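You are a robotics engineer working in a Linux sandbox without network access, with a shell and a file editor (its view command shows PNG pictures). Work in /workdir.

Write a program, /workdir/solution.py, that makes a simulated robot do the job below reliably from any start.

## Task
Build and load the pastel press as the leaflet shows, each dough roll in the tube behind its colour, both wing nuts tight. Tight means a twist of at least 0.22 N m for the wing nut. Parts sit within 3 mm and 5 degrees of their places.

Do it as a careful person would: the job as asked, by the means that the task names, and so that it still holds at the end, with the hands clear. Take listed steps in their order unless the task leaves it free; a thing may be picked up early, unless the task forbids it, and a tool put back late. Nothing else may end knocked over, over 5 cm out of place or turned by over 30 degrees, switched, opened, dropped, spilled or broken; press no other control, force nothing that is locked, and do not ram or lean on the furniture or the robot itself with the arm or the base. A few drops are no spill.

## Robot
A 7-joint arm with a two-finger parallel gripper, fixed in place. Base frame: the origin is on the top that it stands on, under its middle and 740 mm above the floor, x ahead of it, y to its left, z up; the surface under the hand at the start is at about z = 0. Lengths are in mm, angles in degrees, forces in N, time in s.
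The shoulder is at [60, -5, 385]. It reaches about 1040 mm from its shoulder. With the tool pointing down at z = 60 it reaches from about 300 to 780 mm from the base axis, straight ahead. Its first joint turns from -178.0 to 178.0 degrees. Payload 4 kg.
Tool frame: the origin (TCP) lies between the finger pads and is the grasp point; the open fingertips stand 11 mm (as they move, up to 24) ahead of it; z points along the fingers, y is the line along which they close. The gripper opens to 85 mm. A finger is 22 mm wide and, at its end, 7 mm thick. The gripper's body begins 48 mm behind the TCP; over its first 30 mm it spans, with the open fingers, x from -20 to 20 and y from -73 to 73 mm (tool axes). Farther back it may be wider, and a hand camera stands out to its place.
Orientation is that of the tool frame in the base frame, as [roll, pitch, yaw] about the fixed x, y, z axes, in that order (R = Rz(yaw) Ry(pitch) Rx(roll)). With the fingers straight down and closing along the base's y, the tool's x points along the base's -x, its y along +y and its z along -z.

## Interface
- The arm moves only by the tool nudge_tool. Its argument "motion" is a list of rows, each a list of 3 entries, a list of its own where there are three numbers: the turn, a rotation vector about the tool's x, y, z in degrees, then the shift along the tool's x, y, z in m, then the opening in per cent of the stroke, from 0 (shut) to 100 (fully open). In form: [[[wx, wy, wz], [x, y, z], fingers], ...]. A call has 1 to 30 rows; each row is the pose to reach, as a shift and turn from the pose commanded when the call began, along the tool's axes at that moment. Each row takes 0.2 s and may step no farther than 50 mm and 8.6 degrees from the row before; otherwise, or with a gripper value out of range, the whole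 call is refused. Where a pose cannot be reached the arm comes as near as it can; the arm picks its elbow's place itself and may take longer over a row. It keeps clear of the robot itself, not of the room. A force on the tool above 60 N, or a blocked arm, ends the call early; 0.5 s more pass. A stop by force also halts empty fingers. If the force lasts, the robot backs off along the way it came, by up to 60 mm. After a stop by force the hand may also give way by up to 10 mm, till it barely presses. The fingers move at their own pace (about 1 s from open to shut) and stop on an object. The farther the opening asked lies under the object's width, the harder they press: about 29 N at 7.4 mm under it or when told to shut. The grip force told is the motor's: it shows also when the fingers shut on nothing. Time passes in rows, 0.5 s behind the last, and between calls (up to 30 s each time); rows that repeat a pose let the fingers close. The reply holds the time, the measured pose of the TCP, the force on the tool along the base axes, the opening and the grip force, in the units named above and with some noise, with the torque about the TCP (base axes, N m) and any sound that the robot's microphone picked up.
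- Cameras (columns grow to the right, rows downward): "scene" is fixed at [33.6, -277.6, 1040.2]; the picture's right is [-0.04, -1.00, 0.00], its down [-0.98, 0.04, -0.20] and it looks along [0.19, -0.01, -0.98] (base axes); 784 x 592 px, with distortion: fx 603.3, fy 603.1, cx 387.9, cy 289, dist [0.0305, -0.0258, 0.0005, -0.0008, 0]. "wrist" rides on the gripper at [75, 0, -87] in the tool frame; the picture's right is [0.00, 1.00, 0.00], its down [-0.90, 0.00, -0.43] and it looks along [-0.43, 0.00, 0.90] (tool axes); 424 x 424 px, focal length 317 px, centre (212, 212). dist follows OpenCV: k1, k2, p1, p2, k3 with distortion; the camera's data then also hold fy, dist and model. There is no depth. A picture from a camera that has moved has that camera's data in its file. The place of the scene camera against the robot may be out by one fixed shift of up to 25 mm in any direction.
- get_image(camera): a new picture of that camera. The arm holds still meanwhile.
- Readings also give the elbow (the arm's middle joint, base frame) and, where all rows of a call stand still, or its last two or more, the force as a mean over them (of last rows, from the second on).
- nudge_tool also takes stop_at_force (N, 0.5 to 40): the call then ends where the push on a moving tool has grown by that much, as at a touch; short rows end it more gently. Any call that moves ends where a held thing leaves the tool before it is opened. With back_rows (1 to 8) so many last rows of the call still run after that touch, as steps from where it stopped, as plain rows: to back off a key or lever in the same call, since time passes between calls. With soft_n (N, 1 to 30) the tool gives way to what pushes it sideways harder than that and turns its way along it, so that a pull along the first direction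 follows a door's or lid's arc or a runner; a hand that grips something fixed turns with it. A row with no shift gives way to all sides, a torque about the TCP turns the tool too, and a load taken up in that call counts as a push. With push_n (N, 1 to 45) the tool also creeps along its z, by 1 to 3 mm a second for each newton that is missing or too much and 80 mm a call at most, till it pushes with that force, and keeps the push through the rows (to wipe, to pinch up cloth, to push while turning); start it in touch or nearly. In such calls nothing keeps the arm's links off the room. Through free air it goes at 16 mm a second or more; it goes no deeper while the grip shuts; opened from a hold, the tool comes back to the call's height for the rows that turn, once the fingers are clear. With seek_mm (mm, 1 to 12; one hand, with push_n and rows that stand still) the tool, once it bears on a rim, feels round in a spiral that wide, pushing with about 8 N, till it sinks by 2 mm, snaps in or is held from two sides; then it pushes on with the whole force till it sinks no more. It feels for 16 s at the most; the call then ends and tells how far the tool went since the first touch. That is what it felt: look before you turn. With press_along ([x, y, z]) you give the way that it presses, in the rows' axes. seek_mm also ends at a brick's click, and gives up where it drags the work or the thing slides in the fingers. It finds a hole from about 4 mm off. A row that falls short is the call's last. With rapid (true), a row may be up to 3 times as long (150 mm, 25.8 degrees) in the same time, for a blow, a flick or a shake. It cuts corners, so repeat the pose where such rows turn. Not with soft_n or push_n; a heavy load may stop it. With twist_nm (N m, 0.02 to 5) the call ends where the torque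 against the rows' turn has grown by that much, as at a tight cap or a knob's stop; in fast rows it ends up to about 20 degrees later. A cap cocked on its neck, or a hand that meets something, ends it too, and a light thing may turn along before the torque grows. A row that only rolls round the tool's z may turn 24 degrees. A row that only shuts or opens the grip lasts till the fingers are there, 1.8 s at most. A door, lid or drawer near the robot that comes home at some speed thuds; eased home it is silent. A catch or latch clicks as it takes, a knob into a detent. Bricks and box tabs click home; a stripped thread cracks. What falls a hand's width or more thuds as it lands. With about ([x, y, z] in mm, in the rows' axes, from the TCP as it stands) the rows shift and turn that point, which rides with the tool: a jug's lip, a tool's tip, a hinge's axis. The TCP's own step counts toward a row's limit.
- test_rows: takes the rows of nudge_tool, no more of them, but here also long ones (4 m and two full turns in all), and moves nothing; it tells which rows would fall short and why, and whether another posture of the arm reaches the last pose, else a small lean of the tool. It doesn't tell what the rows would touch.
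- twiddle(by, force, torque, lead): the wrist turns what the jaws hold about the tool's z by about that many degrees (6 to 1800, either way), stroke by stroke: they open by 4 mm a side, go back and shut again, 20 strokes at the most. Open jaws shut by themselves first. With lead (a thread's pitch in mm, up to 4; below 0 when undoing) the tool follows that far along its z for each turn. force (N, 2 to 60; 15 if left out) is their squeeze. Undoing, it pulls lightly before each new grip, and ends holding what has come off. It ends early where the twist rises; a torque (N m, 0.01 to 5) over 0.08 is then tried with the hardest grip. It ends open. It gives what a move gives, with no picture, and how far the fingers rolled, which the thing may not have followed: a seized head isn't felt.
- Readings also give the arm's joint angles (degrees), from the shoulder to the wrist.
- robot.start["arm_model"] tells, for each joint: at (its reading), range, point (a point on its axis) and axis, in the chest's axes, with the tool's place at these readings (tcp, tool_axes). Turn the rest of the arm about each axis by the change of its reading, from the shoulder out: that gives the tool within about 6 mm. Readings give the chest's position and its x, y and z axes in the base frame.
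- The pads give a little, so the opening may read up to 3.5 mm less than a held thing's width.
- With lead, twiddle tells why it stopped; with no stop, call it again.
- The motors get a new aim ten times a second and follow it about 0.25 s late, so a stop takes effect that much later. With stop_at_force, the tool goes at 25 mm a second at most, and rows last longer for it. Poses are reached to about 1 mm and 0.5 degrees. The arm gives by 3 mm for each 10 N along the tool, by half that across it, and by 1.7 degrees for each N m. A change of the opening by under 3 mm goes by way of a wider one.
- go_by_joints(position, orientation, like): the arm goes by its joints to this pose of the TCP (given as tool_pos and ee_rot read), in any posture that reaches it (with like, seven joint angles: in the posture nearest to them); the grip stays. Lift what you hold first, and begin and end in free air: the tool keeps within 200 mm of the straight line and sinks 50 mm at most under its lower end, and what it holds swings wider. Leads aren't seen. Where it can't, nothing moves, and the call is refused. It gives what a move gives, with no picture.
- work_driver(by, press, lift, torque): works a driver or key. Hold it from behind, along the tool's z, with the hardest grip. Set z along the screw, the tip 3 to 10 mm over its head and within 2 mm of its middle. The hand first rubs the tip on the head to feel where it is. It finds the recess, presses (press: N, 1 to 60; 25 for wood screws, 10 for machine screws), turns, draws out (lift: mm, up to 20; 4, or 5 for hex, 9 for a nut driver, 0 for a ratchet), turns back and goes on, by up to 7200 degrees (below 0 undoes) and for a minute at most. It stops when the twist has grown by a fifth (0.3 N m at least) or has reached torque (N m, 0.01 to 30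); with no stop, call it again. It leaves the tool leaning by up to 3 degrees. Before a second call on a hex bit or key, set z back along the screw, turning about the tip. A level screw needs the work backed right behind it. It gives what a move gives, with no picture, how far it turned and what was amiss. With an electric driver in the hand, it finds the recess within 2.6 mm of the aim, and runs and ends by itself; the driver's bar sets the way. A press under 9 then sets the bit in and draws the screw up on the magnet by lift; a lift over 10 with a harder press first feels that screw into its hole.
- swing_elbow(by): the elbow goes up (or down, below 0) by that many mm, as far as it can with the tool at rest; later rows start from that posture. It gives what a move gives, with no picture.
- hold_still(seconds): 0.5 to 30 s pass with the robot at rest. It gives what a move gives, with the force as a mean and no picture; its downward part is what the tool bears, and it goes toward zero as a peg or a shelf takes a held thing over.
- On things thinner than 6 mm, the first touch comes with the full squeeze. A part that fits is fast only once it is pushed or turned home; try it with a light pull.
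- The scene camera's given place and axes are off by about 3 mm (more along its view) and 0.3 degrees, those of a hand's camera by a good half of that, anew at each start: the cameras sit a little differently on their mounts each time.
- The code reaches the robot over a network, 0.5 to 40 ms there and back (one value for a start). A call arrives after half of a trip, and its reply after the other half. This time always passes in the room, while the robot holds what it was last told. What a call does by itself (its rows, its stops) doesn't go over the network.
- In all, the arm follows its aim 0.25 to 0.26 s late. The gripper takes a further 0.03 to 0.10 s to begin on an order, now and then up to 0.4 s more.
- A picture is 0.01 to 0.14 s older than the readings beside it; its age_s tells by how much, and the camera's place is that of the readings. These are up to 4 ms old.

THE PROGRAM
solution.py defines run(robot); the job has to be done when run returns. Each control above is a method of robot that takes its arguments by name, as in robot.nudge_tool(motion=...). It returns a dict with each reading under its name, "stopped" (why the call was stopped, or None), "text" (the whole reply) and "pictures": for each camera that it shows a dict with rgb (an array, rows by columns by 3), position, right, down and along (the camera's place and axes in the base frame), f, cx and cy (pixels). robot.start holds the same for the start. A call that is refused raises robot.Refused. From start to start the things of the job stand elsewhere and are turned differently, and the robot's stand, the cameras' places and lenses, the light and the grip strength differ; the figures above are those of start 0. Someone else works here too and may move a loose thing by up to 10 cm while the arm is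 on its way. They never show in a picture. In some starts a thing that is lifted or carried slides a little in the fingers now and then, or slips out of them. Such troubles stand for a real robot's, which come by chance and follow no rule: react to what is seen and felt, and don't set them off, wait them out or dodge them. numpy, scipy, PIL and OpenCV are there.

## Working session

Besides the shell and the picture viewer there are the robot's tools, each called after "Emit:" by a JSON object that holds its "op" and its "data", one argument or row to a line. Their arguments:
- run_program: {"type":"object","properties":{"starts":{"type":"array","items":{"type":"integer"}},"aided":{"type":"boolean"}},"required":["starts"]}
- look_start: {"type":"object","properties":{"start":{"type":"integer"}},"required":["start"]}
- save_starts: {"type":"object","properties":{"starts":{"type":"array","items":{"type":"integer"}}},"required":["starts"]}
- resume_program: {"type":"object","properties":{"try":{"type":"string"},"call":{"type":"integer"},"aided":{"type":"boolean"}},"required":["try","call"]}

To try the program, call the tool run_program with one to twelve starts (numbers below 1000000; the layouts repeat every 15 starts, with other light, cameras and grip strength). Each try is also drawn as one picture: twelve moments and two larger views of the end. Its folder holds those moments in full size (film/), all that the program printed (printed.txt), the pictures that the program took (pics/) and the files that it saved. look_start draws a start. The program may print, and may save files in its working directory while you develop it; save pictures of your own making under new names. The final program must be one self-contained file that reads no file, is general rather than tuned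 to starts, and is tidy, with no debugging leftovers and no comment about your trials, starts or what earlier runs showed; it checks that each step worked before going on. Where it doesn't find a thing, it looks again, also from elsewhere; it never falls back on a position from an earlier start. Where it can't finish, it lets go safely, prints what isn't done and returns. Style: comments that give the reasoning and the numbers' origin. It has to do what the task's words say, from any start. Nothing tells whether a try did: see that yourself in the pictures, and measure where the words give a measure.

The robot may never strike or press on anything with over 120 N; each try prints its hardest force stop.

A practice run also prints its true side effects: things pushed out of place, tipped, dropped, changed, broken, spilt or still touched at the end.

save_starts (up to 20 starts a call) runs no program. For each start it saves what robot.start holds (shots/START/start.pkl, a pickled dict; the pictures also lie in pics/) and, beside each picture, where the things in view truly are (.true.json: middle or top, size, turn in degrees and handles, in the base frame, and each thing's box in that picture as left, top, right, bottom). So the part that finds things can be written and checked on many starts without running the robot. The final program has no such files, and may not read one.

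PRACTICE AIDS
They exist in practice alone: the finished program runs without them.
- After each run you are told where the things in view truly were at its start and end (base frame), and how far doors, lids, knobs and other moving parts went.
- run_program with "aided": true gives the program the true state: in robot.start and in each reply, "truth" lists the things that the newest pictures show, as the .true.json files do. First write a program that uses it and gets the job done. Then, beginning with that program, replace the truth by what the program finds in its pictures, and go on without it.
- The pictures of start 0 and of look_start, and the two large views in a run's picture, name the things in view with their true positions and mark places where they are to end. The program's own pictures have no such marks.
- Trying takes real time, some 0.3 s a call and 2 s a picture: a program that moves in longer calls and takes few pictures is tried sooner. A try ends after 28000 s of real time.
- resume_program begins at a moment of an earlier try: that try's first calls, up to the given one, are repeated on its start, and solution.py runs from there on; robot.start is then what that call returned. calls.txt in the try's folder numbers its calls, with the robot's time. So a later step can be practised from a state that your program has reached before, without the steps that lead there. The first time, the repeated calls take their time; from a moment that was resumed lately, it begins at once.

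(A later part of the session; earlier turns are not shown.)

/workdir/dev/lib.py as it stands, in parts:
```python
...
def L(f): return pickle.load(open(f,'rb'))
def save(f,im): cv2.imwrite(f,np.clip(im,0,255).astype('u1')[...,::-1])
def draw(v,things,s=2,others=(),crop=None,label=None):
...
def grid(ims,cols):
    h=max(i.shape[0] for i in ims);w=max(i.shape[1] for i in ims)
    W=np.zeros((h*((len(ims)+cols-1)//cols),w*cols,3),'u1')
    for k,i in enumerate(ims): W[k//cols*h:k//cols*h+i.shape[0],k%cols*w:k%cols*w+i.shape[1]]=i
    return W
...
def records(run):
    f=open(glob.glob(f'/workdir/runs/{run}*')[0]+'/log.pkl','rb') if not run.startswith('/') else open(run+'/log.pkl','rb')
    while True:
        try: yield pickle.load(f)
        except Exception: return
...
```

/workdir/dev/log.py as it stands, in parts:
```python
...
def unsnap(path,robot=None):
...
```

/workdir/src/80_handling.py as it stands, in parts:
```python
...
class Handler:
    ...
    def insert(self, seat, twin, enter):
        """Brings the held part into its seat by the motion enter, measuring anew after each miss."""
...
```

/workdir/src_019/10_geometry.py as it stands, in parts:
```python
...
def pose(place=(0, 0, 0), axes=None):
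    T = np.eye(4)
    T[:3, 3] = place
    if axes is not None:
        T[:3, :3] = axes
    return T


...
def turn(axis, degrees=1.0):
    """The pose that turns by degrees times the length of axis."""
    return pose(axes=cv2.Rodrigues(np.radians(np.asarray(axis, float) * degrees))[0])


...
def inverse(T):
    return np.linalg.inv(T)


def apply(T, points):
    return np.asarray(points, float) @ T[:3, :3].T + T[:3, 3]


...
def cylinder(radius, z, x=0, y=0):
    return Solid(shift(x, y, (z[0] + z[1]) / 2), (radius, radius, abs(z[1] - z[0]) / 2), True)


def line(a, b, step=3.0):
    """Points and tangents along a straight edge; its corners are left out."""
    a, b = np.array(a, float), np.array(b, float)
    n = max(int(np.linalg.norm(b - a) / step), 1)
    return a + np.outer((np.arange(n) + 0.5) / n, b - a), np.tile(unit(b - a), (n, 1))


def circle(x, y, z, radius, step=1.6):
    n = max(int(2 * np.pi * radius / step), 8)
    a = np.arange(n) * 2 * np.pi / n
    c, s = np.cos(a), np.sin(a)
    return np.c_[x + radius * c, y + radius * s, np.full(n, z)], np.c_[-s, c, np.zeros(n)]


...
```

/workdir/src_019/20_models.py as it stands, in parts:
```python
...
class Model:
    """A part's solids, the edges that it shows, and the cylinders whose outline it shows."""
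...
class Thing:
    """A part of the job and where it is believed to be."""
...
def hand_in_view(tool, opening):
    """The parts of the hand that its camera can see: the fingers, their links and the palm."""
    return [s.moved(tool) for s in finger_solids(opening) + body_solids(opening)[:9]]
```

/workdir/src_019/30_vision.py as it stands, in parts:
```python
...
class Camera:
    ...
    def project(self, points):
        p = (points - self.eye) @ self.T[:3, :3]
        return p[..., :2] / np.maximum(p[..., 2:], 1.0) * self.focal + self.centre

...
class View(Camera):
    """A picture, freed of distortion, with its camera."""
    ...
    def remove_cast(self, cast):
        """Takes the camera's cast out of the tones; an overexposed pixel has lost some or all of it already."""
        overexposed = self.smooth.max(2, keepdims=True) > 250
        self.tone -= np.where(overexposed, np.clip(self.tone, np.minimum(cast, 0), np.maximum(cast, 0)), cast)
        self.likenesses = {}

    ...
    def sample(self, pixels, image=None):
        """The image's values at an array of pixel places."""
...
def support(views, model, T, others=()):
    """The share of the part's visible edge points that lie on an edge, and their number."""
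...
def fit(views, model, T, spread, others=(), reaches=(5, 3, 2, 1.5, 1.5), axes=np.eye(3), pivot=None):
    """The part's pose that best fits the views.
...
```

```bash
cd /workdir && cat src/85_nuts* src/90_job*
```

```text
# ---------------------------------------------------------------------------
# The wing nuts: started by the hub, then turned by the wings.
# ---------------------------------------------------------------------------

CAUGHT = 4.5            # how far a nut is on its stud after the first turn, as counted by the turns that are left
SNUG = 0.12             # N m: four times the scatter of the readings, so a sure sign of the bar
TIGHT = 0.38            # N m: what is asked, and five times that scatter on top
ROUND_WINGS = 58.0      # an opening at which the fingers pass the wings' tips, 48 mm apart
ROUND_HUB = 28.0        # one at which they stand clear of the hub, and their edges drive the wings
LEAD = 46.0             # how far the wings are then ahead of the line between the pads


class Screwer:
    def __init__(self, handler):
        self.handler, self.scout = handler, handler.scout
        self.hand, self.arm, self.room = handler.hand, handler.arm, handler.room
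        self.rolled = 0.0       # from the pose in which the last joint is in the middle of its range

    def face(self, seat):
        """Turns a nut's seat so that the hand can go half a turn either way from it."""
        upright = turn(Y, 180)
        seat.offset = inverse(seat.holder.T) @ self.room.kinematics.centred(seat.T @ upright) @ upright

    def roll_to(self, angle):
        calls = int(abs(angle - self.rolled) / 180 + 0.99)
        for left in range(calls, 0, -1):
            self.rolled += self.arm.roll((angle - self.rolled) / left, 22)

    def thread(self, seat, home):
        """Turns the held nut onto its stud and leaves it there; False if the thread doesn't take it."""
        arm, hand, handler = self.arm, self.hand, self.handler
        # A good turn passes the thread's start wherever that is. It begins half a turn back.
        hand.go(seat.raised(seat.entry + 20) @ home)
        self.rolled = 0
        self.roll_to(-195)
        home = seat.T @ turn(Z, -self.rolled) @ inverse(seat.T) @ home
        hand.go(seat.raised(seat.entry + 15) @ home)
        if not handler.descend(seat, home, [(seat.entry + 3, 3, 3), (-4, 3, 1)]):
            note('on stud', handler.height(seat, home), arm.force, arm.joints[[2, 6]])  #dev
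            for _ in range(3):
                self.rolled += arm.roll(128, 13, push_n=4, twist_nm=SNUG + 0.03)
                note('threading', self.rolled, handler.height(seat, home), arm.force, arm.torque, arm.joints[[2, 6]], arm.stopped and arm.stopped[:40])  #dev
                hand.mind_the_part()
                if arm.stopped:
                    self.roll_to(-195)      # it runs hard, so it sits askew and is undone again
                    break
            # Pushing has left the arm's order 1.5 mm too deep; that is taken back first.
            arm.yield_to([(0 * Z, -1.5 * Z)] * 3)
        # A light pull tells whether the thread holds it.
        is_held = not hand.feel(arm.aim @ shift(0, 0, -9), 5, 0.6)
        note('pulled', is_held, handler.height(seat, home))  #dev
        if is_held:
            seat.offset = seat.offset @ turn(Z, -self.rolled)
            self.room.forget(hand.held)
            hand.let_go()
        else:
            hand.go(seat.raised(seat.entry + LIFT - handler.height(seat, home)) @ arm.aim, 6)
        self.roll_to(0)
        return is_held

    def come_round(self, nut):
        """Brings the open fingers down round a nut. Gives the tool's pose in the base's frame."""
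        hand, base = self.hand, self.room.press[0]
        # The fingertips stay 6 mm over the bar, and so beside the wings all the way down.
        x, y, _ = apply(inverse(base.T), nut.T[:3, 3])
        place = base.T @ shift(x, y, BAR_TOP + 6 + fingertip(NUT.size[0])) @ turn(Y, 180)
        place = inverse(base.T) @ self.room.kinematics.centred(place)
        self.arm.set_fingers(ROUND_WINGS)
        hand.travel(base.T @ place @ shift(0, 0, -HOVER))
        if not self.scout.see_press(hand.picture()):
            self.scout.measure_press()
            hand.travel(base.T @ place @ shift(0, 0, -HOVER))
        if not hand.feel(base.T @ place, 5, 5):
            raise Trouble("the hand met something on its way to a wing nut")
        self.rolled = 0
        return place

    def leave(self, place):
        self.arm.set_fingers(ROUND_WINGS)
        self.roll_to(0)
        self.hand.go(self.room.press[0].T @ place @ shift(0, 0, -45))

    def feels(self, nut):
        """Whether the fingers find a nut on that stud; steel on steel is hard to see."""
        place = self.come_round(nut)
        self.arm.set_fingers(13)
        is_there = self.arm.opening > 17
        self.leave(place)
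        return is_there

    def take_wings(self, nut, place, behind):
        """Shuts the fingers that many degrees behind the wings' tips, with half a turn of the wrist left."""
        base = self.room.press[0]
        # The pads close along the tool's y.
        wings = heading((inverse(base.T @ place) @ nut.T)[:3, 0]) - 90
        self.arm.set_fingers(ROUND_WINGS)
        self.roll_to((wings - behind) % 180 - 180)
        self.hand.go(base.T @ place @ turn(Z, self.rolled))
        self.arm.set_fingers(ROUND_HUB)

    def is_on_tips(self):
        return self.arm.opening > 40

    def count(self, nut, place, turned):
        """Notes a turn of the hand, and so of the nut."""
        self.rolled += turned
        wings = heading((place @ turn(Z, self.rolled + 90 + (0 if self.is_on_tips() else LEAD)))[:3, 0])
        height = BAR_TOP + PITCH * (self.to_go(nut) - turned) / 360
        nut.T = self.room.press[0].T @ flat_pose(*place[:2, 3], height, wings)

    def to_go(self, nut):
        """How many degrees the nut has to turn till it meets the bar."""
        return 360 * (apply(inverse(self.room.press[0].T), nut.T[:3, 3])[2] - BAR_TOP) / PITCH

    def run_down(self, nut, short):
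        """Turns a nut in strokes till it is that many degrees short of the bar, or snug."""
        if self.to_go(nut) < short + 5:
            return
        arm, base, place = self.arm, self.room.press[0], self.come_round(nut)
        for _ in range(int(self.to_go(nut) / 170) + 2):
            # Held by the tips, the nut follows without play, so that its turns can be counted.
            self.take_wings(nut, place, 0)
            closed, was_on_tips = arm.T, self.is_on_tips()
            turned = arm.roll(min(self.to_go(nut) - short, 180), 15, twist_nm=SNUG)
            note('stroke', turned, was_on_tips, arm.opening, arm.torque[2], (arm.T - closed)[:3, 3], arm.stopped and arm.stopped[:40])  #dev
            if turned > 150 and was_on_tips and self.is_on_tips():
                # Half a turn carries the gripping tool to the stud's other side: the stud is midway.
                miss = (arm.T + closed)[:3, 3] / 2 - (base.T @ place)[:3, 3]
                self.room.move_press(pose(0.7 * miss * (1, 1, 0)) @ base.T)
            self.count(nut, place, turned)
            if self.to_go(nut) < short + 5 or arm.stopped and self.to_go(nut) < 360:
                break
        self.leave(place)

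    def pull_up(self, nut, twist):
        """Turns a nut till it takes that twist.

        Pads on the tips may slip from 0.2 N m on, so here their edges drive the wings. A stop by
        torque comes late and then pulls back, so the twist is read at rest between small steps.
        """
        arm, place = self.arm, self.come_round(nut)
        reading, small_steps = 0.0, 0
        for _ in range(80):
            if self.is_on_tips() or self.rolled > 96:
                self.take_wings(nut, place, LEAD + 25)
                turned, small_steps = 0.0, 0
            elif small_steps > 0:
                # On a seated nut a degree adds about 0.05 N m.
                turned = arm.roll(np.clip((twist - reading) / 0.05, 1, 4), 2)
            else:
                turned = arm.roll(84, 3, twist_nm=SNUG)
            self.count(nut, place, turned)
            reading = -arm.torque @ arm.T[:3, 2]
            note('fine', turned, reading, arm.opening, arm.force, self.to_go(nut), arm.stopped and arm.stopped[:40])  #dev
            if turned and reading > twist:
                break
            small_steps = 4 if turned and (arm.stopped or reading > SNUG / 2) else small_steps - 1
        self.leave(place)
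        if reading <= twist:
            raise Trouble("a wing nut doesn't get tight")
        # The count may be out by a third of a turn.
        if self.to_go(nut) > 480:
            raise Trouble("a wing nut is stuck short of the bar")

    def tighten(self, first, second):
        """Brings both nuts down on the bar, then tightens them in turn.

        The bar lies on the rams, between the studs, and tips till both nuts bear on it. So the
        first waits just over it, and neither is tightened before the other is there.
        """
        self.run_down(first, 15)
        self.run_down(second, 150)
        for nut, twist in ((second, SNUG), (first, TIGHT), (second, TIGHT), (first, TIGHT)):
            self.pull_up(nut, twist)


# ---------------------------------------------------------------------------
# The job: the leaflet's steps, and setting things right after a mishap.
# ---------------------------------------------------------------------------

MISHAPS_IN_A_ROW, MISHAPS_IN_ALL = 7, 30


class Job:
    def __init__(self, robot):
        self.arm = Arm(robot)
        self.room = Room(self.arm.kinematics)
        self.hand = Hand(self.arm, self.room)
        self.scout = Scout(self.hand)
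        self.planner = Planner(self.arm, self.room)
        self.handler = Handler(self.scout, self.planner)
        self.slider = Slider(self.handler)
        self.screwer = Screwer(self.handler)
        self.steps = []         # the seats of each of the leaflet's steps
        self.tight = False
        _S['job'] = self  #dev

    def read_the_leaflet(self):
        """Finds everything and lays out the steps; the base's chips tell where each roll goes."""
        colours = self.scout.read_chips(self.scout.survey())
        base = self.room.press[0]
        slab = Seat(base, shift(0, 0, PLATE_TOP), SLAB, entry=4)
        block = Seat(base, shift(0, 0, SLAB_TOP), BLOCK, entry=STUD_TOP - SLAB_TOP)
        tubes = [Seat(block.part, shift(x, 0, 0), TUBE, entry=BLOCK_TOP - SLAB_TOP) for x in BORES]
        # The fingers can't follow a roll into its tube, so it slides the last 39 mm by itself.
        rolls = [Seat(tube.part, np.eye(4), ROLL, entry=TUBE_TOP - SLAB_TOP, drop=39, colour=colour)
                 for tube, colour in zip(tubes, colours)]
        rams = [Seat(roll.holder, shift(0, 0, ROLL_TOP - SLAB_TOP), RAM, entry=TUBE_TOP - ROLL_TOP, floor=roll.part)
                for roll in rolls]
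        bar = Seat(base, shift(0, 0, RAM_TOP), BAR, entry=STUD_TOP - RAM_TOP)
        nuts = [Seat(base, shift(x, 0, STUD_TOP - CAUGHT), NUT, entry=CAUGHT) for x in STUDS]
        self.steps = [[slab], [block], tubes, rolls, rams, [bar], nuts]

    def pending(self):
        """The empty seats of the first step that isn't done."""
        empty = ([seat for seat in step if seat.part not in self.room.press] for step in self.steps)
        return next(filter(None, empty), [])

    def choose(self):
        """The handiest part that is due, or one that is in its way; its grip; and its seat or a stop."""
        pairs = []
        for thing in self.room.loose():
            seats = [s for s in self.pending() if (s.part.model, s.part.colour) == (thing.model, thing.colour)]
            if seats and thing.model is NUT:
                self.screwer.face(seats[0])
            pairs += [(thing, seat) for seat in seats[:1]]
        if not pairs:
            raise Trouble(f"no {self.pending()[0].part} is to be found")
        self.planner.memory = {}
        for thing, seat in sorted(pairs, key=lambda pair: self.planner.plan(*pair)[0]):
            cost, grip, stop = self.planner.choose(thing, seat)
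            note('--', thing, cost, stop is seat, grip and grip.G[:3, 2:].T)  #dev
            if grip:
                return thing, grip, stop
        move = self.planner.neighbour(thing, seat)
        note('-- neighbour', move and move[0])  #dev
        if move:
            return move
        snap('nogrip', thing.T)  #dev
        self.scout.doubt(thing)
        raise Trouble(f"the {thing} can't be gripped where it is")

    def put_one_in(self):
        """Puts a part into one of the pending seats, changing the grip on the way if need be."""
        handler = self.handler
        for _ in range(12):
            thing, grip, seat = self.choose()
            if seat.part is None:
                handler.move(thing, grip, seat)
                continue
            twin = self.planner.best_place(thing, grip.face, grip.G, seat)[1]
            if not handler.pick(thing, grip):
                continue
            handler.insert(seat, twin, self.screwer.thread if thing.model is NUT else handler.lower)
            # A nut has shown by the pull that it is on; a doubtful view of another part is followed by two more.
            if not (self.take_over(seat, 0 if thing.model is NUT else 1) or self.take_over(seat, 2)):
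                raise Trouble(f"the {thing} doesn't sit in its place")
            return
        raise Trouble(f"no good grip is to be had on the {thing}")

    def take_over(self, seat, checks):
        """Counts the seat's part as in the press if it is found there, checked that many times."""
        part = seat.part
        part.T = seat.T
        if part.model is NUT:
            is_seated = not checks or self.screwer.feels(part)
        else:
            is_seated = self.scout.shows_roll(part) if part.model is ROLL else self.scout.shows_seated(part, checks)
        if is_seated:
            self.room.add(part)
            self.room.press.append(part)
        return is_seated

    def go_on(self):
        """Does the next thing that is due."""
        if not self.steps:
            return self.read_the_leaflet()
        self.slider.make_room()
        if self.pending():
            return self.put_one_in()
        self.screwer.tighten(*(seat.part for seat in self.steps[-1]))
        self.tight = True

    def free_the_hand(self):
        """Sets down what the hand still holds, and takes it out from among the parts."""
        arm, hand = self.arm, self.hand
        if hand.holding():
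            self.handler.put_aside()
        elif hand.held:
            self.room.forget(hand.held)
            hand.held = None
        if hand.load().lowest(arm.T) < SAFE_LEVEL:
            arm.line(arm.aim @ shift(0, 0, -45), 12)

    def recover(self):
        """After a mishap nothing is taken on trust: the table is looked over again."""
        near = self.arm.T[:3, 3]
        self.free_the_hand()
        if self.steps:
            # A part that slipped out over its seat may have fallen into it.
            for seat in self.pending():
                if (seat.part.model, seat.part.colour) in self.scout.missing():
                    self.take_over(seat, 2)
            self.scout.review(near)

    def do(self):
        """Works through the steps; gives up only when mishaps keep coming."""
        in_a_row = in_all = 0
        while not self.tight and in_a_row <= MISHAPS_IN_A_ROW and in_all <= MISHAPS_IN_ALL:
            try:
                if in_a_row:
                    self.recover()
                snap('step', None)  #dev
                self.go_on()
                in_a_row = 0
            # A ValueError is a fit that an odd picture has left with nothing to work on.
            except (Trouble, ValueError) as trouble:
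                note('TROUBLE', trouble, '' if isinstance(trouble, Trouble) else _tb.format_exc())  #dev
                print(f"Mishap: {trouble}.")
                in_a_row, in_all = in_a_row + 1, in_all + 1

    def stand_clear(self):
        """Leaves nothing in the hand, and the hand over everything."""
        try:
            self.free_the_hand()
        except Trouble:
            # With no free place to be reached, the part is let down where it is.
            self.arm.line(shift(0, 0, -self.hand.load().lowest(self.arm.T)) @ self.arm.aim, 4, stop_at_force=4)
            self.arm.set_fingers(self.arm.opening + 9)
            self.hand.held = None
        self.hand.rise(SAFE_LEVEL + 40)

    def undone(self):
        parts = [str(seat.part) for step in self.steps for seat in step if seat.part not in self.room.press]
        return ", ".join((parts if self.steps else ["all parts"]) + ["tightening the wing nuts"] * (not self.tight))


def run(robot):
    job = Job(robot)
    try:
        job.do()
    finally:
        job.stand_clear()
        print(f"Not done: {job.undone()}." if job.undone() else "The press is built and loaded, both wing nuts tight.")
```

```bash
cd /workdir && cat dev/log.py dev/sab.py dev/lib.py dev/crop.py dev/n.sh
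```

```text
# ---- development only ----
import pickle as _pickle, time as _time, os as _os, traceback as _tb
np.set_printoptions(precision=2,suppress=True,linewidth=200)
_S={'n':0,'t':0,'k':0}
def desc(T): return '%s yaw %.2f tilt %s'%(T[:3,3],heading(T[:3,0]),np.degrees(T[:2,2]))
def note(*a):
    with open('notes.txt','a') as f: print(_S['n'],'t%.0f'%_S['t'],*[('%.2f'%x if isinstance(x,float) else x) for x in a],file=f)
def truly(thing):
    c=[t for t in _S.get('truth',[]) if thing.model.name in t['name'] and (thing.colour or '') in t['name']]
    if not c: return 'T?'
    t=min(c,key=lambda t:np.linalg.norm(thing.middle-t['centre']))
    return 'T%s t%d'%((t['centre']-thing.middle).round(1),t['tilt'])
def wrong(thing):
    c=[t for t in _S.get('all',{}).values() if thing.model.name in t['name'] and (thing.colour or '') in t['name']]
    return bool(c) and min(np.linalg.norm(thing.middle-t['centre']) for t in c)>4
def show(tag,views,things):
    views=views if isinstance(views,list) else [views]; ims=[]
    for v in views:
        s=2; im=cv2.resize(np.clip(v.rgb,0,255).astype('u1'),None,fx=s,fy=s,interpolation=cv2.INTER_CUBIC)
        for t in things:
            P,px,n=v.contour(t.model,t.T,[q for u in things if u is not t for q in u.solids()])
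            if not len(P): continue
            o,w=v.find_edges(px,n,1.5)
            for p,oo,ww in zip(px,o,w):
                q=np.round((p+0.5)*s-0.5).astype(int)
                im[q[1]:q[1]+2,q[0]:q[0]+2]=(0,255,0) if ww>0 and abs(oo)<0.5 else ((255,255,0) if ww>0 and abs(oo)<1.2 else (255,0,0))
        ims.append(im)
    if ims:
        while len(ims)>3 and len(ims)%3: ims.append(0*ims[0])
        cv2.imwrite('s%04d_%s.jpg'%(_S['n'],tag),np.vstack([np.hstack(ims[i:i+3]) for i in range(0,len(ims),3)])[...,::-1])
def _names():
    d={id(v):('g',k) for k,v in globals().items() if isinstance(v,Model) or (isinstance(v,type) and v.__module__==Model.__module__)}
    d.update({id(f):('f',m.name,i) for m,fs in FACES.items() for i,f in enumerate(fs)}); return d
def snap(tag,extra):
    job=_S['job']; names=_names(); names[id(job.arm.robot)]=('r',); job.planner.memory,keep={},job.planner.memory
    class P(_pickle.Pickler):
        def persistent_id(s,o): return names.get(id(o))
    c=job.room.clutter; lens=job.arm.lens; job.arm.lens=Camera(lens.T,lens.focal,lens.centre,lens.size)
    import gzip
    with gzip.open('snap%04d_%s.pkl'%(_S['n'],tag),'wb',1) as f:
        if c: cl,c.clearance=c.clearance,c.clearance.astype('f2')
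        P(f).dump((job,extra))
        if c: c.clearance=cl
    job.planner.memory=keep; job.arm.lens=lens
def unsnap(path,robot=None):
    import gzip
    class U(_pickle.Unpickler):
        def persistent_load(s,p):
            return robot if p[0]=='r' else globals()[p[1]] if p[0]=='g' else [fs for m,fs in FACES.items() if m.name==p[1]][0][p[2]]
    job,extra=U(gzip.open(path)).load()
    if job.room.clutter: job.room.clutter.clearance=job.room.clutter.clearance.astype(float)
    _S['job']=job
    return job,extra
def resumed(job): return job
class _Log:
    def __init__(s,r):
        s._r=r; s.start=r.start; s.Refused=r.Refused; s.f=open('log.pkl','wb'); s.txt=open('log.txt','w')
        s._put('start',{},r.start)
    def _put(s,name,kw,rep):
        _pickle.dump((_S['n'],name,kw,rep),s.f); s.f.flush(); _S['t']=rep.get('t',_S['t']); _S['truth']=rep.get('truth') or _S.get('truth',[])
        _S.setdefault('all',{}).update({(t['name'],tuple(t['centre'])):t for t in _S['truth']})
        k={a:b for a,b in kw.items() if a!='motion'}
        if 'motion' in kw: k['rows']=len(kw['motion']); m=kw['motion'][-1]; k['last']=[np.round(m[0],1).tolist(),np.round(np.array(m[1])*1000,2).tolist(),round(m[2],1)]
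        t=' | '.join(l for l in rep['text'].split('\n') if not l.startswith(('chest','elbow','joints allow')))
        print(_S['n'],name,k,'=>',t,file=s.txt,flush=True)
    def __getattr__(s,name):
        f=getattr(s._r,name)
        def g(**kw):
            if _time.time()-_S.setdefault('t0',_time.time())>9000: _S['t0']+=200; raise RuntimeError('dev time limit')
            try: rep=f(**kw)
            except s.Refused as e:
                _S['n']+=1; print(_S['n'],name,'REFUSED',e,file=s.txt,flush=True); raise
            _S['n']+=1; s._put(name,kw,rep); return rep
        return g
_run=run
RESUME=None
def run(robot):
    t0=_time.time(); c0=_time.process_time()
    global Job
    if RESUME:
        cls=Job; log=_Log(robot); job=unsnap(RESUME,log)[0]; _S['n']=int(RESUME.split('snap')[1][:4])
        job.__dict__.update({k:v for k,v in globals().get('PATCH',lambda j:{})(job).items()})
        try: job.do()
        except Exception: note(_tb.format_exc()); print(_tb.format_exc()[-600:])
        job.stand_clear(); print('undone:',job.undone()); return
    try: _run(_Log(robot))
    except Exception:
        note(_tb.format_exc()); print(_tb.format_exc()[-600:])
    note('END real %.0f cpu %.0f rss %d'%(_time.time()-t0,_time.process_time()-c0,__import__('resource').getrusage(0).ru_maxrss/1024))

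# ---- development only: parts are let fall in mid-carry, to practise the recovery ----
import sys as _sys
_plain=_Log.__getattr__
_budget={'tube':[1,0.3],'roll':[1,0.35],'ram':[1,0.35],'wing nut':[2,0.5],'slab':[1,0.25],'block':[1,0.25],'bar':[1,0.4]}
def _ga(s,name):
    g=_plain(s,name)
    if name!='nudge_tool': return g
    def h(**kw):
        job=_S.get('job'); held=job and job.hand.held; m=kw['motion']
        rng=_S.setdefault('rng',np.random.default_rng(int(abs(s.start['pictures']['scene']['rgb'].astype(int).sum()))))
        fr=_sys._getframe(); names=[]
        while fr: names.append(fr.f_code.co_name); fr=fr.f_back
        if held and 'travel' in names and 'straighten' not in names and len(m)>=10 and len(kw)==1:
            b=_budget[held.model.name]
            if b[0] and rng.random()<b[1]:
                b[0]-=1; k=int(rng.integers(2,len(m)-3)); f=m[0][2]
                g(motion=m[:k]+[[r,v,min(f+25,100)] for r,v,_ in m[k:k+3]])
                rep=dict(g(motion=[[[0,0,0],[0,0,0],f]]*2)); rep['stopped']='the held thing left the tool'
                note('LET FALL',held,np.array(rep['tool_pos'])); return rep
        return g(**kw)
    return h
_Log.__getattr__=_ga
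Screwer.tighten=lambda *a:None
import glob,pickle,sys
for f in sorted(glob.glob('/workdir/src/[0-9]*.py')): exec(compile(open(f).read(),f,'exec'))
exec(open('/workdir/dev/log.py').read())
_snap=snap
def note(*a): pass
def show(*a): pass
def snap(*a): pass
np.set_printoptions(precision=2,suppress=True,linewidth=200)
def L(f): return pickle.load(open(f,'rb'))
def save(f,im): cv2.imwrite(f,np.clip(im,0,255).astype('u1')[...,::-1])
def draw(v,things,s=2,others=(),crop=None,label=None):
    im=cv2.resize(np.clip(v.rgb,0,255).astype('u1'),None,fx=s,fy=s,interpolation=cv2.INTER_CUBIC)
    allp=[]
    for t in things:
        ot=[q for u in things if u is not t for q in u.solids()]+list(others)
        P,px,n=v.contour(t.model,t.T,ot)
        if not len(P): continue
        allp.append(px)
        o,w=v.find_edges(px,n,1.5)
        for p,oo,ww in zip(px,o,w):
            q=np.round((p+0.5)*s-0.5).astype(int)
            c=(0,255,0) if ww>0 and abs(oo)<0.5 else ((255,255,0) if ww>0 and abs(oo)<1.2 else (255,0,0))
            im[q[1]:q[1]+1+(s>2),q[0]:q[0]+1+(s>2)]=c
    if crop:
        c=v.project(things[0].middle)*s; h=crop*s//2
        im=np.pad(im,((h*2,h*2),(h*2,h*2),(0,0)))
        c=np.clip(c,-h,424*s+h).astype(int)+2*h
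        im=im[c[1]-h:c[1]+h,c[0]-h:c[0]+h].copy()
    if label: cv2.putText(im,label,(3,12),0,0.45,(255,0,255))
    return im
def grid(ims,cols):
    h=max(i.shape[0] for i in ims);w=max(i.shape[1] for i in ims)
    W=np.zeros((h*((len(ims)+cols-1)//cols),w*cols,3),'u1')
    for k,i in enumerate(ims): W[k//cols*h:k//cols*h+i.shape[0],k%cols*w:k%cols*w+i.shape[1]]=i
    return W
def desc(T): return '%s yaw %.2f tilt %s'%(T[:3,3],heading(T[:3,0]),np.degrees(T[:2,2]))
def records(run):
    f=open(glob.glob(f'/workdir/runs/{run}*')[0]+'/log.pkl','rb') if not run.startswith('/') else open(run+'/log.pkl','rb')
    while True:
        try: yield pickle.load(f)
        except Exception: return
def reading(r): return pose(r['tool_pos'],Rotation.from_euler('xyz',r['ee_rot'],degrees=True).as_matrix())
# crop.py run,x,y,z,from,to[,half mm] ... : the closest pictures of a place
import sys; sys.path.insert(0,'/workdir/dev')
from lib import *
rows=[]
for a in sys.argv[1:]:
    a=a.split(','); p=np.array(a[1:4],float); lo,hi=int(a[4]),int(a[5]); half=float(a[6]) if len(a)>6 else 50; c=[]
    for r in records('/workdir/runs/'+a[0]):
        if r[0]>hi: break
        if r[0]>=lo and 'wrist' in r[3].get('pictures',{}):
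            v=View(r[3]['pictures']['wrist']); px=v.project(p)
            if (px>30).all() and px[0]<394 and px[1]<290: c.append((np.linalg.norm(v.eye-p),r[0],v.eye,v.rgb.astype('u1'),px,[t for t in r[3].get('truth',[]) if np.linalg.norm(t['centre']-p)<8]))
    ims=[]; eyes=[]
    for d,n,eye,rgb,px,tr in sorted(c,key=lambda e:e[0]):
        if len(ims)<5 and all(np.linalg.norm(eye-e)>70 for e in eyes):
            eyes.append(eye); s=int(2*half*317/d); im=cv2.resize(cv2.getRectSubPix(rgb,(s,s),tuple(px)),(250,250),interpolation=cv2.INTER_CUBIC)
            cv2.putText(im,'%s %d %s'%(a[0][-2:],n,' '.join('t%d'%t['tilt'] for t in tr)),(3,14),0,0.5,(255,0,255)); ims.append(im)
    rows.append(np.hstack(ims+[np.zeros((250,250,3),'u1')]*(5-len(ims))))
save('/workdir/v/a.png',np.vstack(rows))
#!/bin/bash
# n.sh run from to : compact notes
awk -v a=$2 -v b=$3 '$1+0>=a && $1+0<=b' runs/$1/notes.txt | grep -v "^ \[" | sed 's/ t[0-9]* / /; s/  */ /g; s/\[ /[/g; s/ \]/]/g; s/-0\. /0 /g; s/-0\.\]/0]/g' | cut -c1-${4:-150}
```

```bash
cd /workdir && python3 dev/crop.py 020_start81,625,-33,11,930,1354,40 020_start89,440,53,17,700,1086,40; nproc; free -g | head -2
```

```text
2
               total        used        free      shared  buff/cache   available
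Mem:               3           0           2           0           1           3
```

View /workdir/v/a.png

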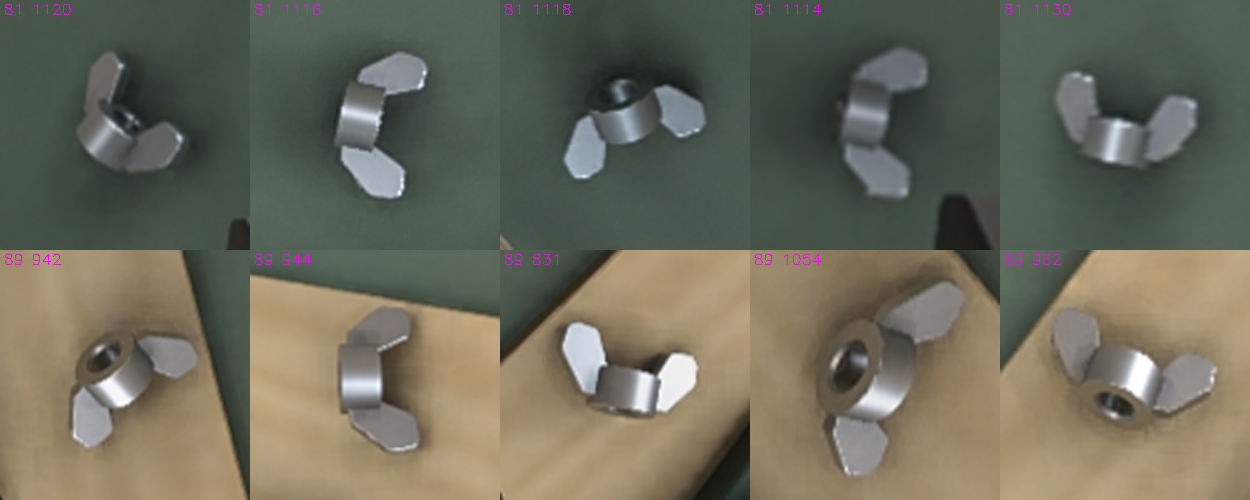

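```bash
cd /workdir && cat > dev/ln.py <<'E'
import sys; sys.path.insert(0,'/workdir/dev')
from lib import *
out={}
for run,p,lo,hi in (('020_start81',(625,-33,11),930,1354),('020_start89',(440,53,17),700,1086)):
    p=np.array(p,float); c=[]; seen=False
    fs=sorted(glob.glob(f'/workdir/runs/{run}/snap*_step.pkl')); job=unsnap(fs[-1])[0]
    for r in records('/workdir/runs/'+run):
        if lo<=r[0]<=hi and 'wrist' in r[3].get('pictures',{}):
            v=View(r[3]['pictures']['wrist']); px=v.project(p)
            for t in r[3].get('truth',[]):
                if 'nut' in t['name'] and not seen: print(run,r[0],t); 
            seen=seen or any('nut' in t['name'] for t in r[3].get('truth',[]))
            c.append((r[0],r[3]['pictures']['wrist'],r[3].get('grip_width',40),np.linalg.norm(v.eye-p),(px>30).all() and px[0]<394 and px[1]<290))
    print(len(c),[(n,int(d)) for n,_,_,d,ok in c if ok])
    out[run]=(c,fs[-1])
pickle.dump(out,open('/workdir/v/ln.pkl','wb'))
E
python3 dev/ln.py; grep -n "nut" runs/020_start81/printed.txt | head -5; ls runs/020_start81 | head -8; ls runs/020_start81/snap* | tail -12;  ls runs/020_start89/snap* | tail -12
```

```text
154 [(937, 392), (982, 402), (1048, 418), (1114, 385), (1116, 249), (1118, 259), (1120, 247), (1130, 385), (1175, 416), (1210, 388), (1237, 403), (1246, 401), (1286, 392), (1297, 392), (1341, 422)]
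150 [(707, 304), (718, 388), (756, 377), (773, 305), (785, 379), (807, 412), (827, 233), (829, 245), (831, 236), (835, 306), (841, 375), (845, 386), (859, 360), (867, 380), (900, 307), (910, 373), (916, 420), (920, 383), (922, 429), (924, 288), (930, 411), (942, 225), (944, 229), (946, 240), (962, 304), (974, 386), (996, 398), (1027, 304), (1039, 381), (1050, 382), (1052, 427), (1054, 288), (1063, 384), (1074, 242), (1076, 253), (1078, 243), (1080, 233), (1082, 237), (1084, 246)]
11:Mishap: the wing nut slipped out of the fingers.
12:Mishap: no wing nut is to be found.
13:Mishap: no wing nut is to be found.
14:Mishap: no wing nut is to be found.
15:Mishap: no wing nut is to be found.
calls.txt
film
film.png
log.pkl
log.txt
notes.txt
pics
printed.txt
runs/020_start81/snap0799_step.pkl
runs/020_start81/snap0858_step.pkl
runs/020_start81/snap0880_step.pkl
runs/020_start81/snap0909_step.pkl
runs/020_start81/snap0990_step.pkl
runs/020_start81/snap1063_step.pkl
runs/020_start81/snap1120_step.pkl
runs/020_start81/snap1187_step.pkl
runs/020_start81/snap1237_nogrip.pkl
runs/020_start81/snap1237_step.pkl
runs/020_start81/snap1286_step.pkl
runs/020_start81/snap1352_step.pkl
runs/020_start89/snap0560_step.pkl
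runs/020_start89/snap0580_step.pkl
runs/020_start89/snap0644_step.pkl
runs/020_start89/snap0666_step.pkl
runs/020_start89/snap0732_step.pkl
runs/020_start89/snap0770_nogrip.pkl
runs/020_start89/snap0770_step.pkl
runs/020_start89/snap0831_step.pkl
runs/020_start89/snap0896_step.pkl
runs/020_start89/snap0956_step.pkl
runs/020_start89/snap1022_step.pkl
runs/020_start89/snap1084_step.pkl
```

```bash
cd /workdir && cat > dev/ln2.py <<'E'
import sys; sys.path.insert(0,'/workdir/dev')
from lib import *
D=L('/workdir/v/ln.pkl')
def get(run,ns):
    c,f=D[run]; job=unsnap(f)[0]; vs=[]
    for n,pic,op,d,ok in c:
        if n in ns:
            v=View(pic); v.T=v.given@job.arm.correction; v.remove_cast(job.arm.cast); v.hand=hand_in_view(v.tool,op); v.n=n; vs.append(v)
    return job,vs
def mk(P,th=2.0):
    hub=cylinder(11,(0,12))
    e=[circle(0,0,12,11,1.2),circle(0,0,0,11,1.2),circle(0,0,12,5,1),circle(0,0,0,5,1)]
    e+=[line((s*a[0],0,a[1]),(s*b[0],0,b[1]),1.2) for s in(-1,1) for a,b in zip(P,P[1:])]
    m=Model('wing nut',[hub],e,[hub]); m.middle=np.array([0,0,12.]); return m
if __name__=='__main__':
  P=[(11,3),(22,12),(24,21),(21,25),(15,23),(10,12)]
  m=mk(P); ims=[]; res={}
  for run,ns,p in (('020_start81',(1116,1118,1120),(625,-33,11)),('020_start89',(827,829,831,942,944,946),(440,53,17))):
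    job,vs=get(run,ns); best=[]
    from scipy.spatial.transform import Rotation as R
    tests=[]
    for yaw in range(0,360,15):
      for tilt,roll in ((90,0),(90,20),(90,-20),(105,0),(120,0),(135,0)):
        T=pose(p)@turn(Z,yaw)@turn(X,tilt)@turn(Z,roll)@pose(-m.middle)
        T=fit(vs[:3],m,T,(6,6,6,15,15,15),(),(9,6,4,2,1.5))
        tests.append((support(vs[:3],m,T)[0],T))
    s,T=max(tests,key=lambda e:e[0]); T=fit(vs,m,T,(6,6,6,15,15,15),(),(4,2,1.5,1.5)); print(run,s,T); res[run]=T
    for v in vs[:3]: ims.append(draw(v,[Thing(m,T)],4,crop=90))
    for v in vs[:3]:
        side=np.sign(apply(inverse(T),v.eye)[1])*2
        u,w=np.meshgrid(np.arange(-30,30,1/6),np.arange(45,-15,-1/6))
        im=v.sample(v.project(apply(T,np.dstack([u,0*u+side,w]))),v.rgb.astype('f4')).astype('u1')
        for k in range(0,360,30): im[k,::3]=(255,0,0); im[::3,k]=(255,0,0)
        ims.append(im)
  pickle.dump(res,open('/workdir/v/ln2.pkl','wb'))
  save('/workdir/v/a.png',grid(ims,3))
E
time python3 dev/ln2.py
```

```text
020_start81 0.5730357737241534 [[  0.21   0.06   0.97 613.56]
 [  0.95   0.21  -0.22 -29.46]
 [ -0.22   0.97  -0.01  10.41]
 [  0.     0.     0.     1.  ]]
020_start89 0.614046444659968 [[  0.36   0.53   0.76 431.39]
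 [  0.93  -0.22  -0.29  55.6 ]
 [  0.02   0.82  -0.58  23.94]
 [  0.     0.     0.     1.  ]]
real	0m30.852s
user	0m28.940s
sys	0m0.825s
```

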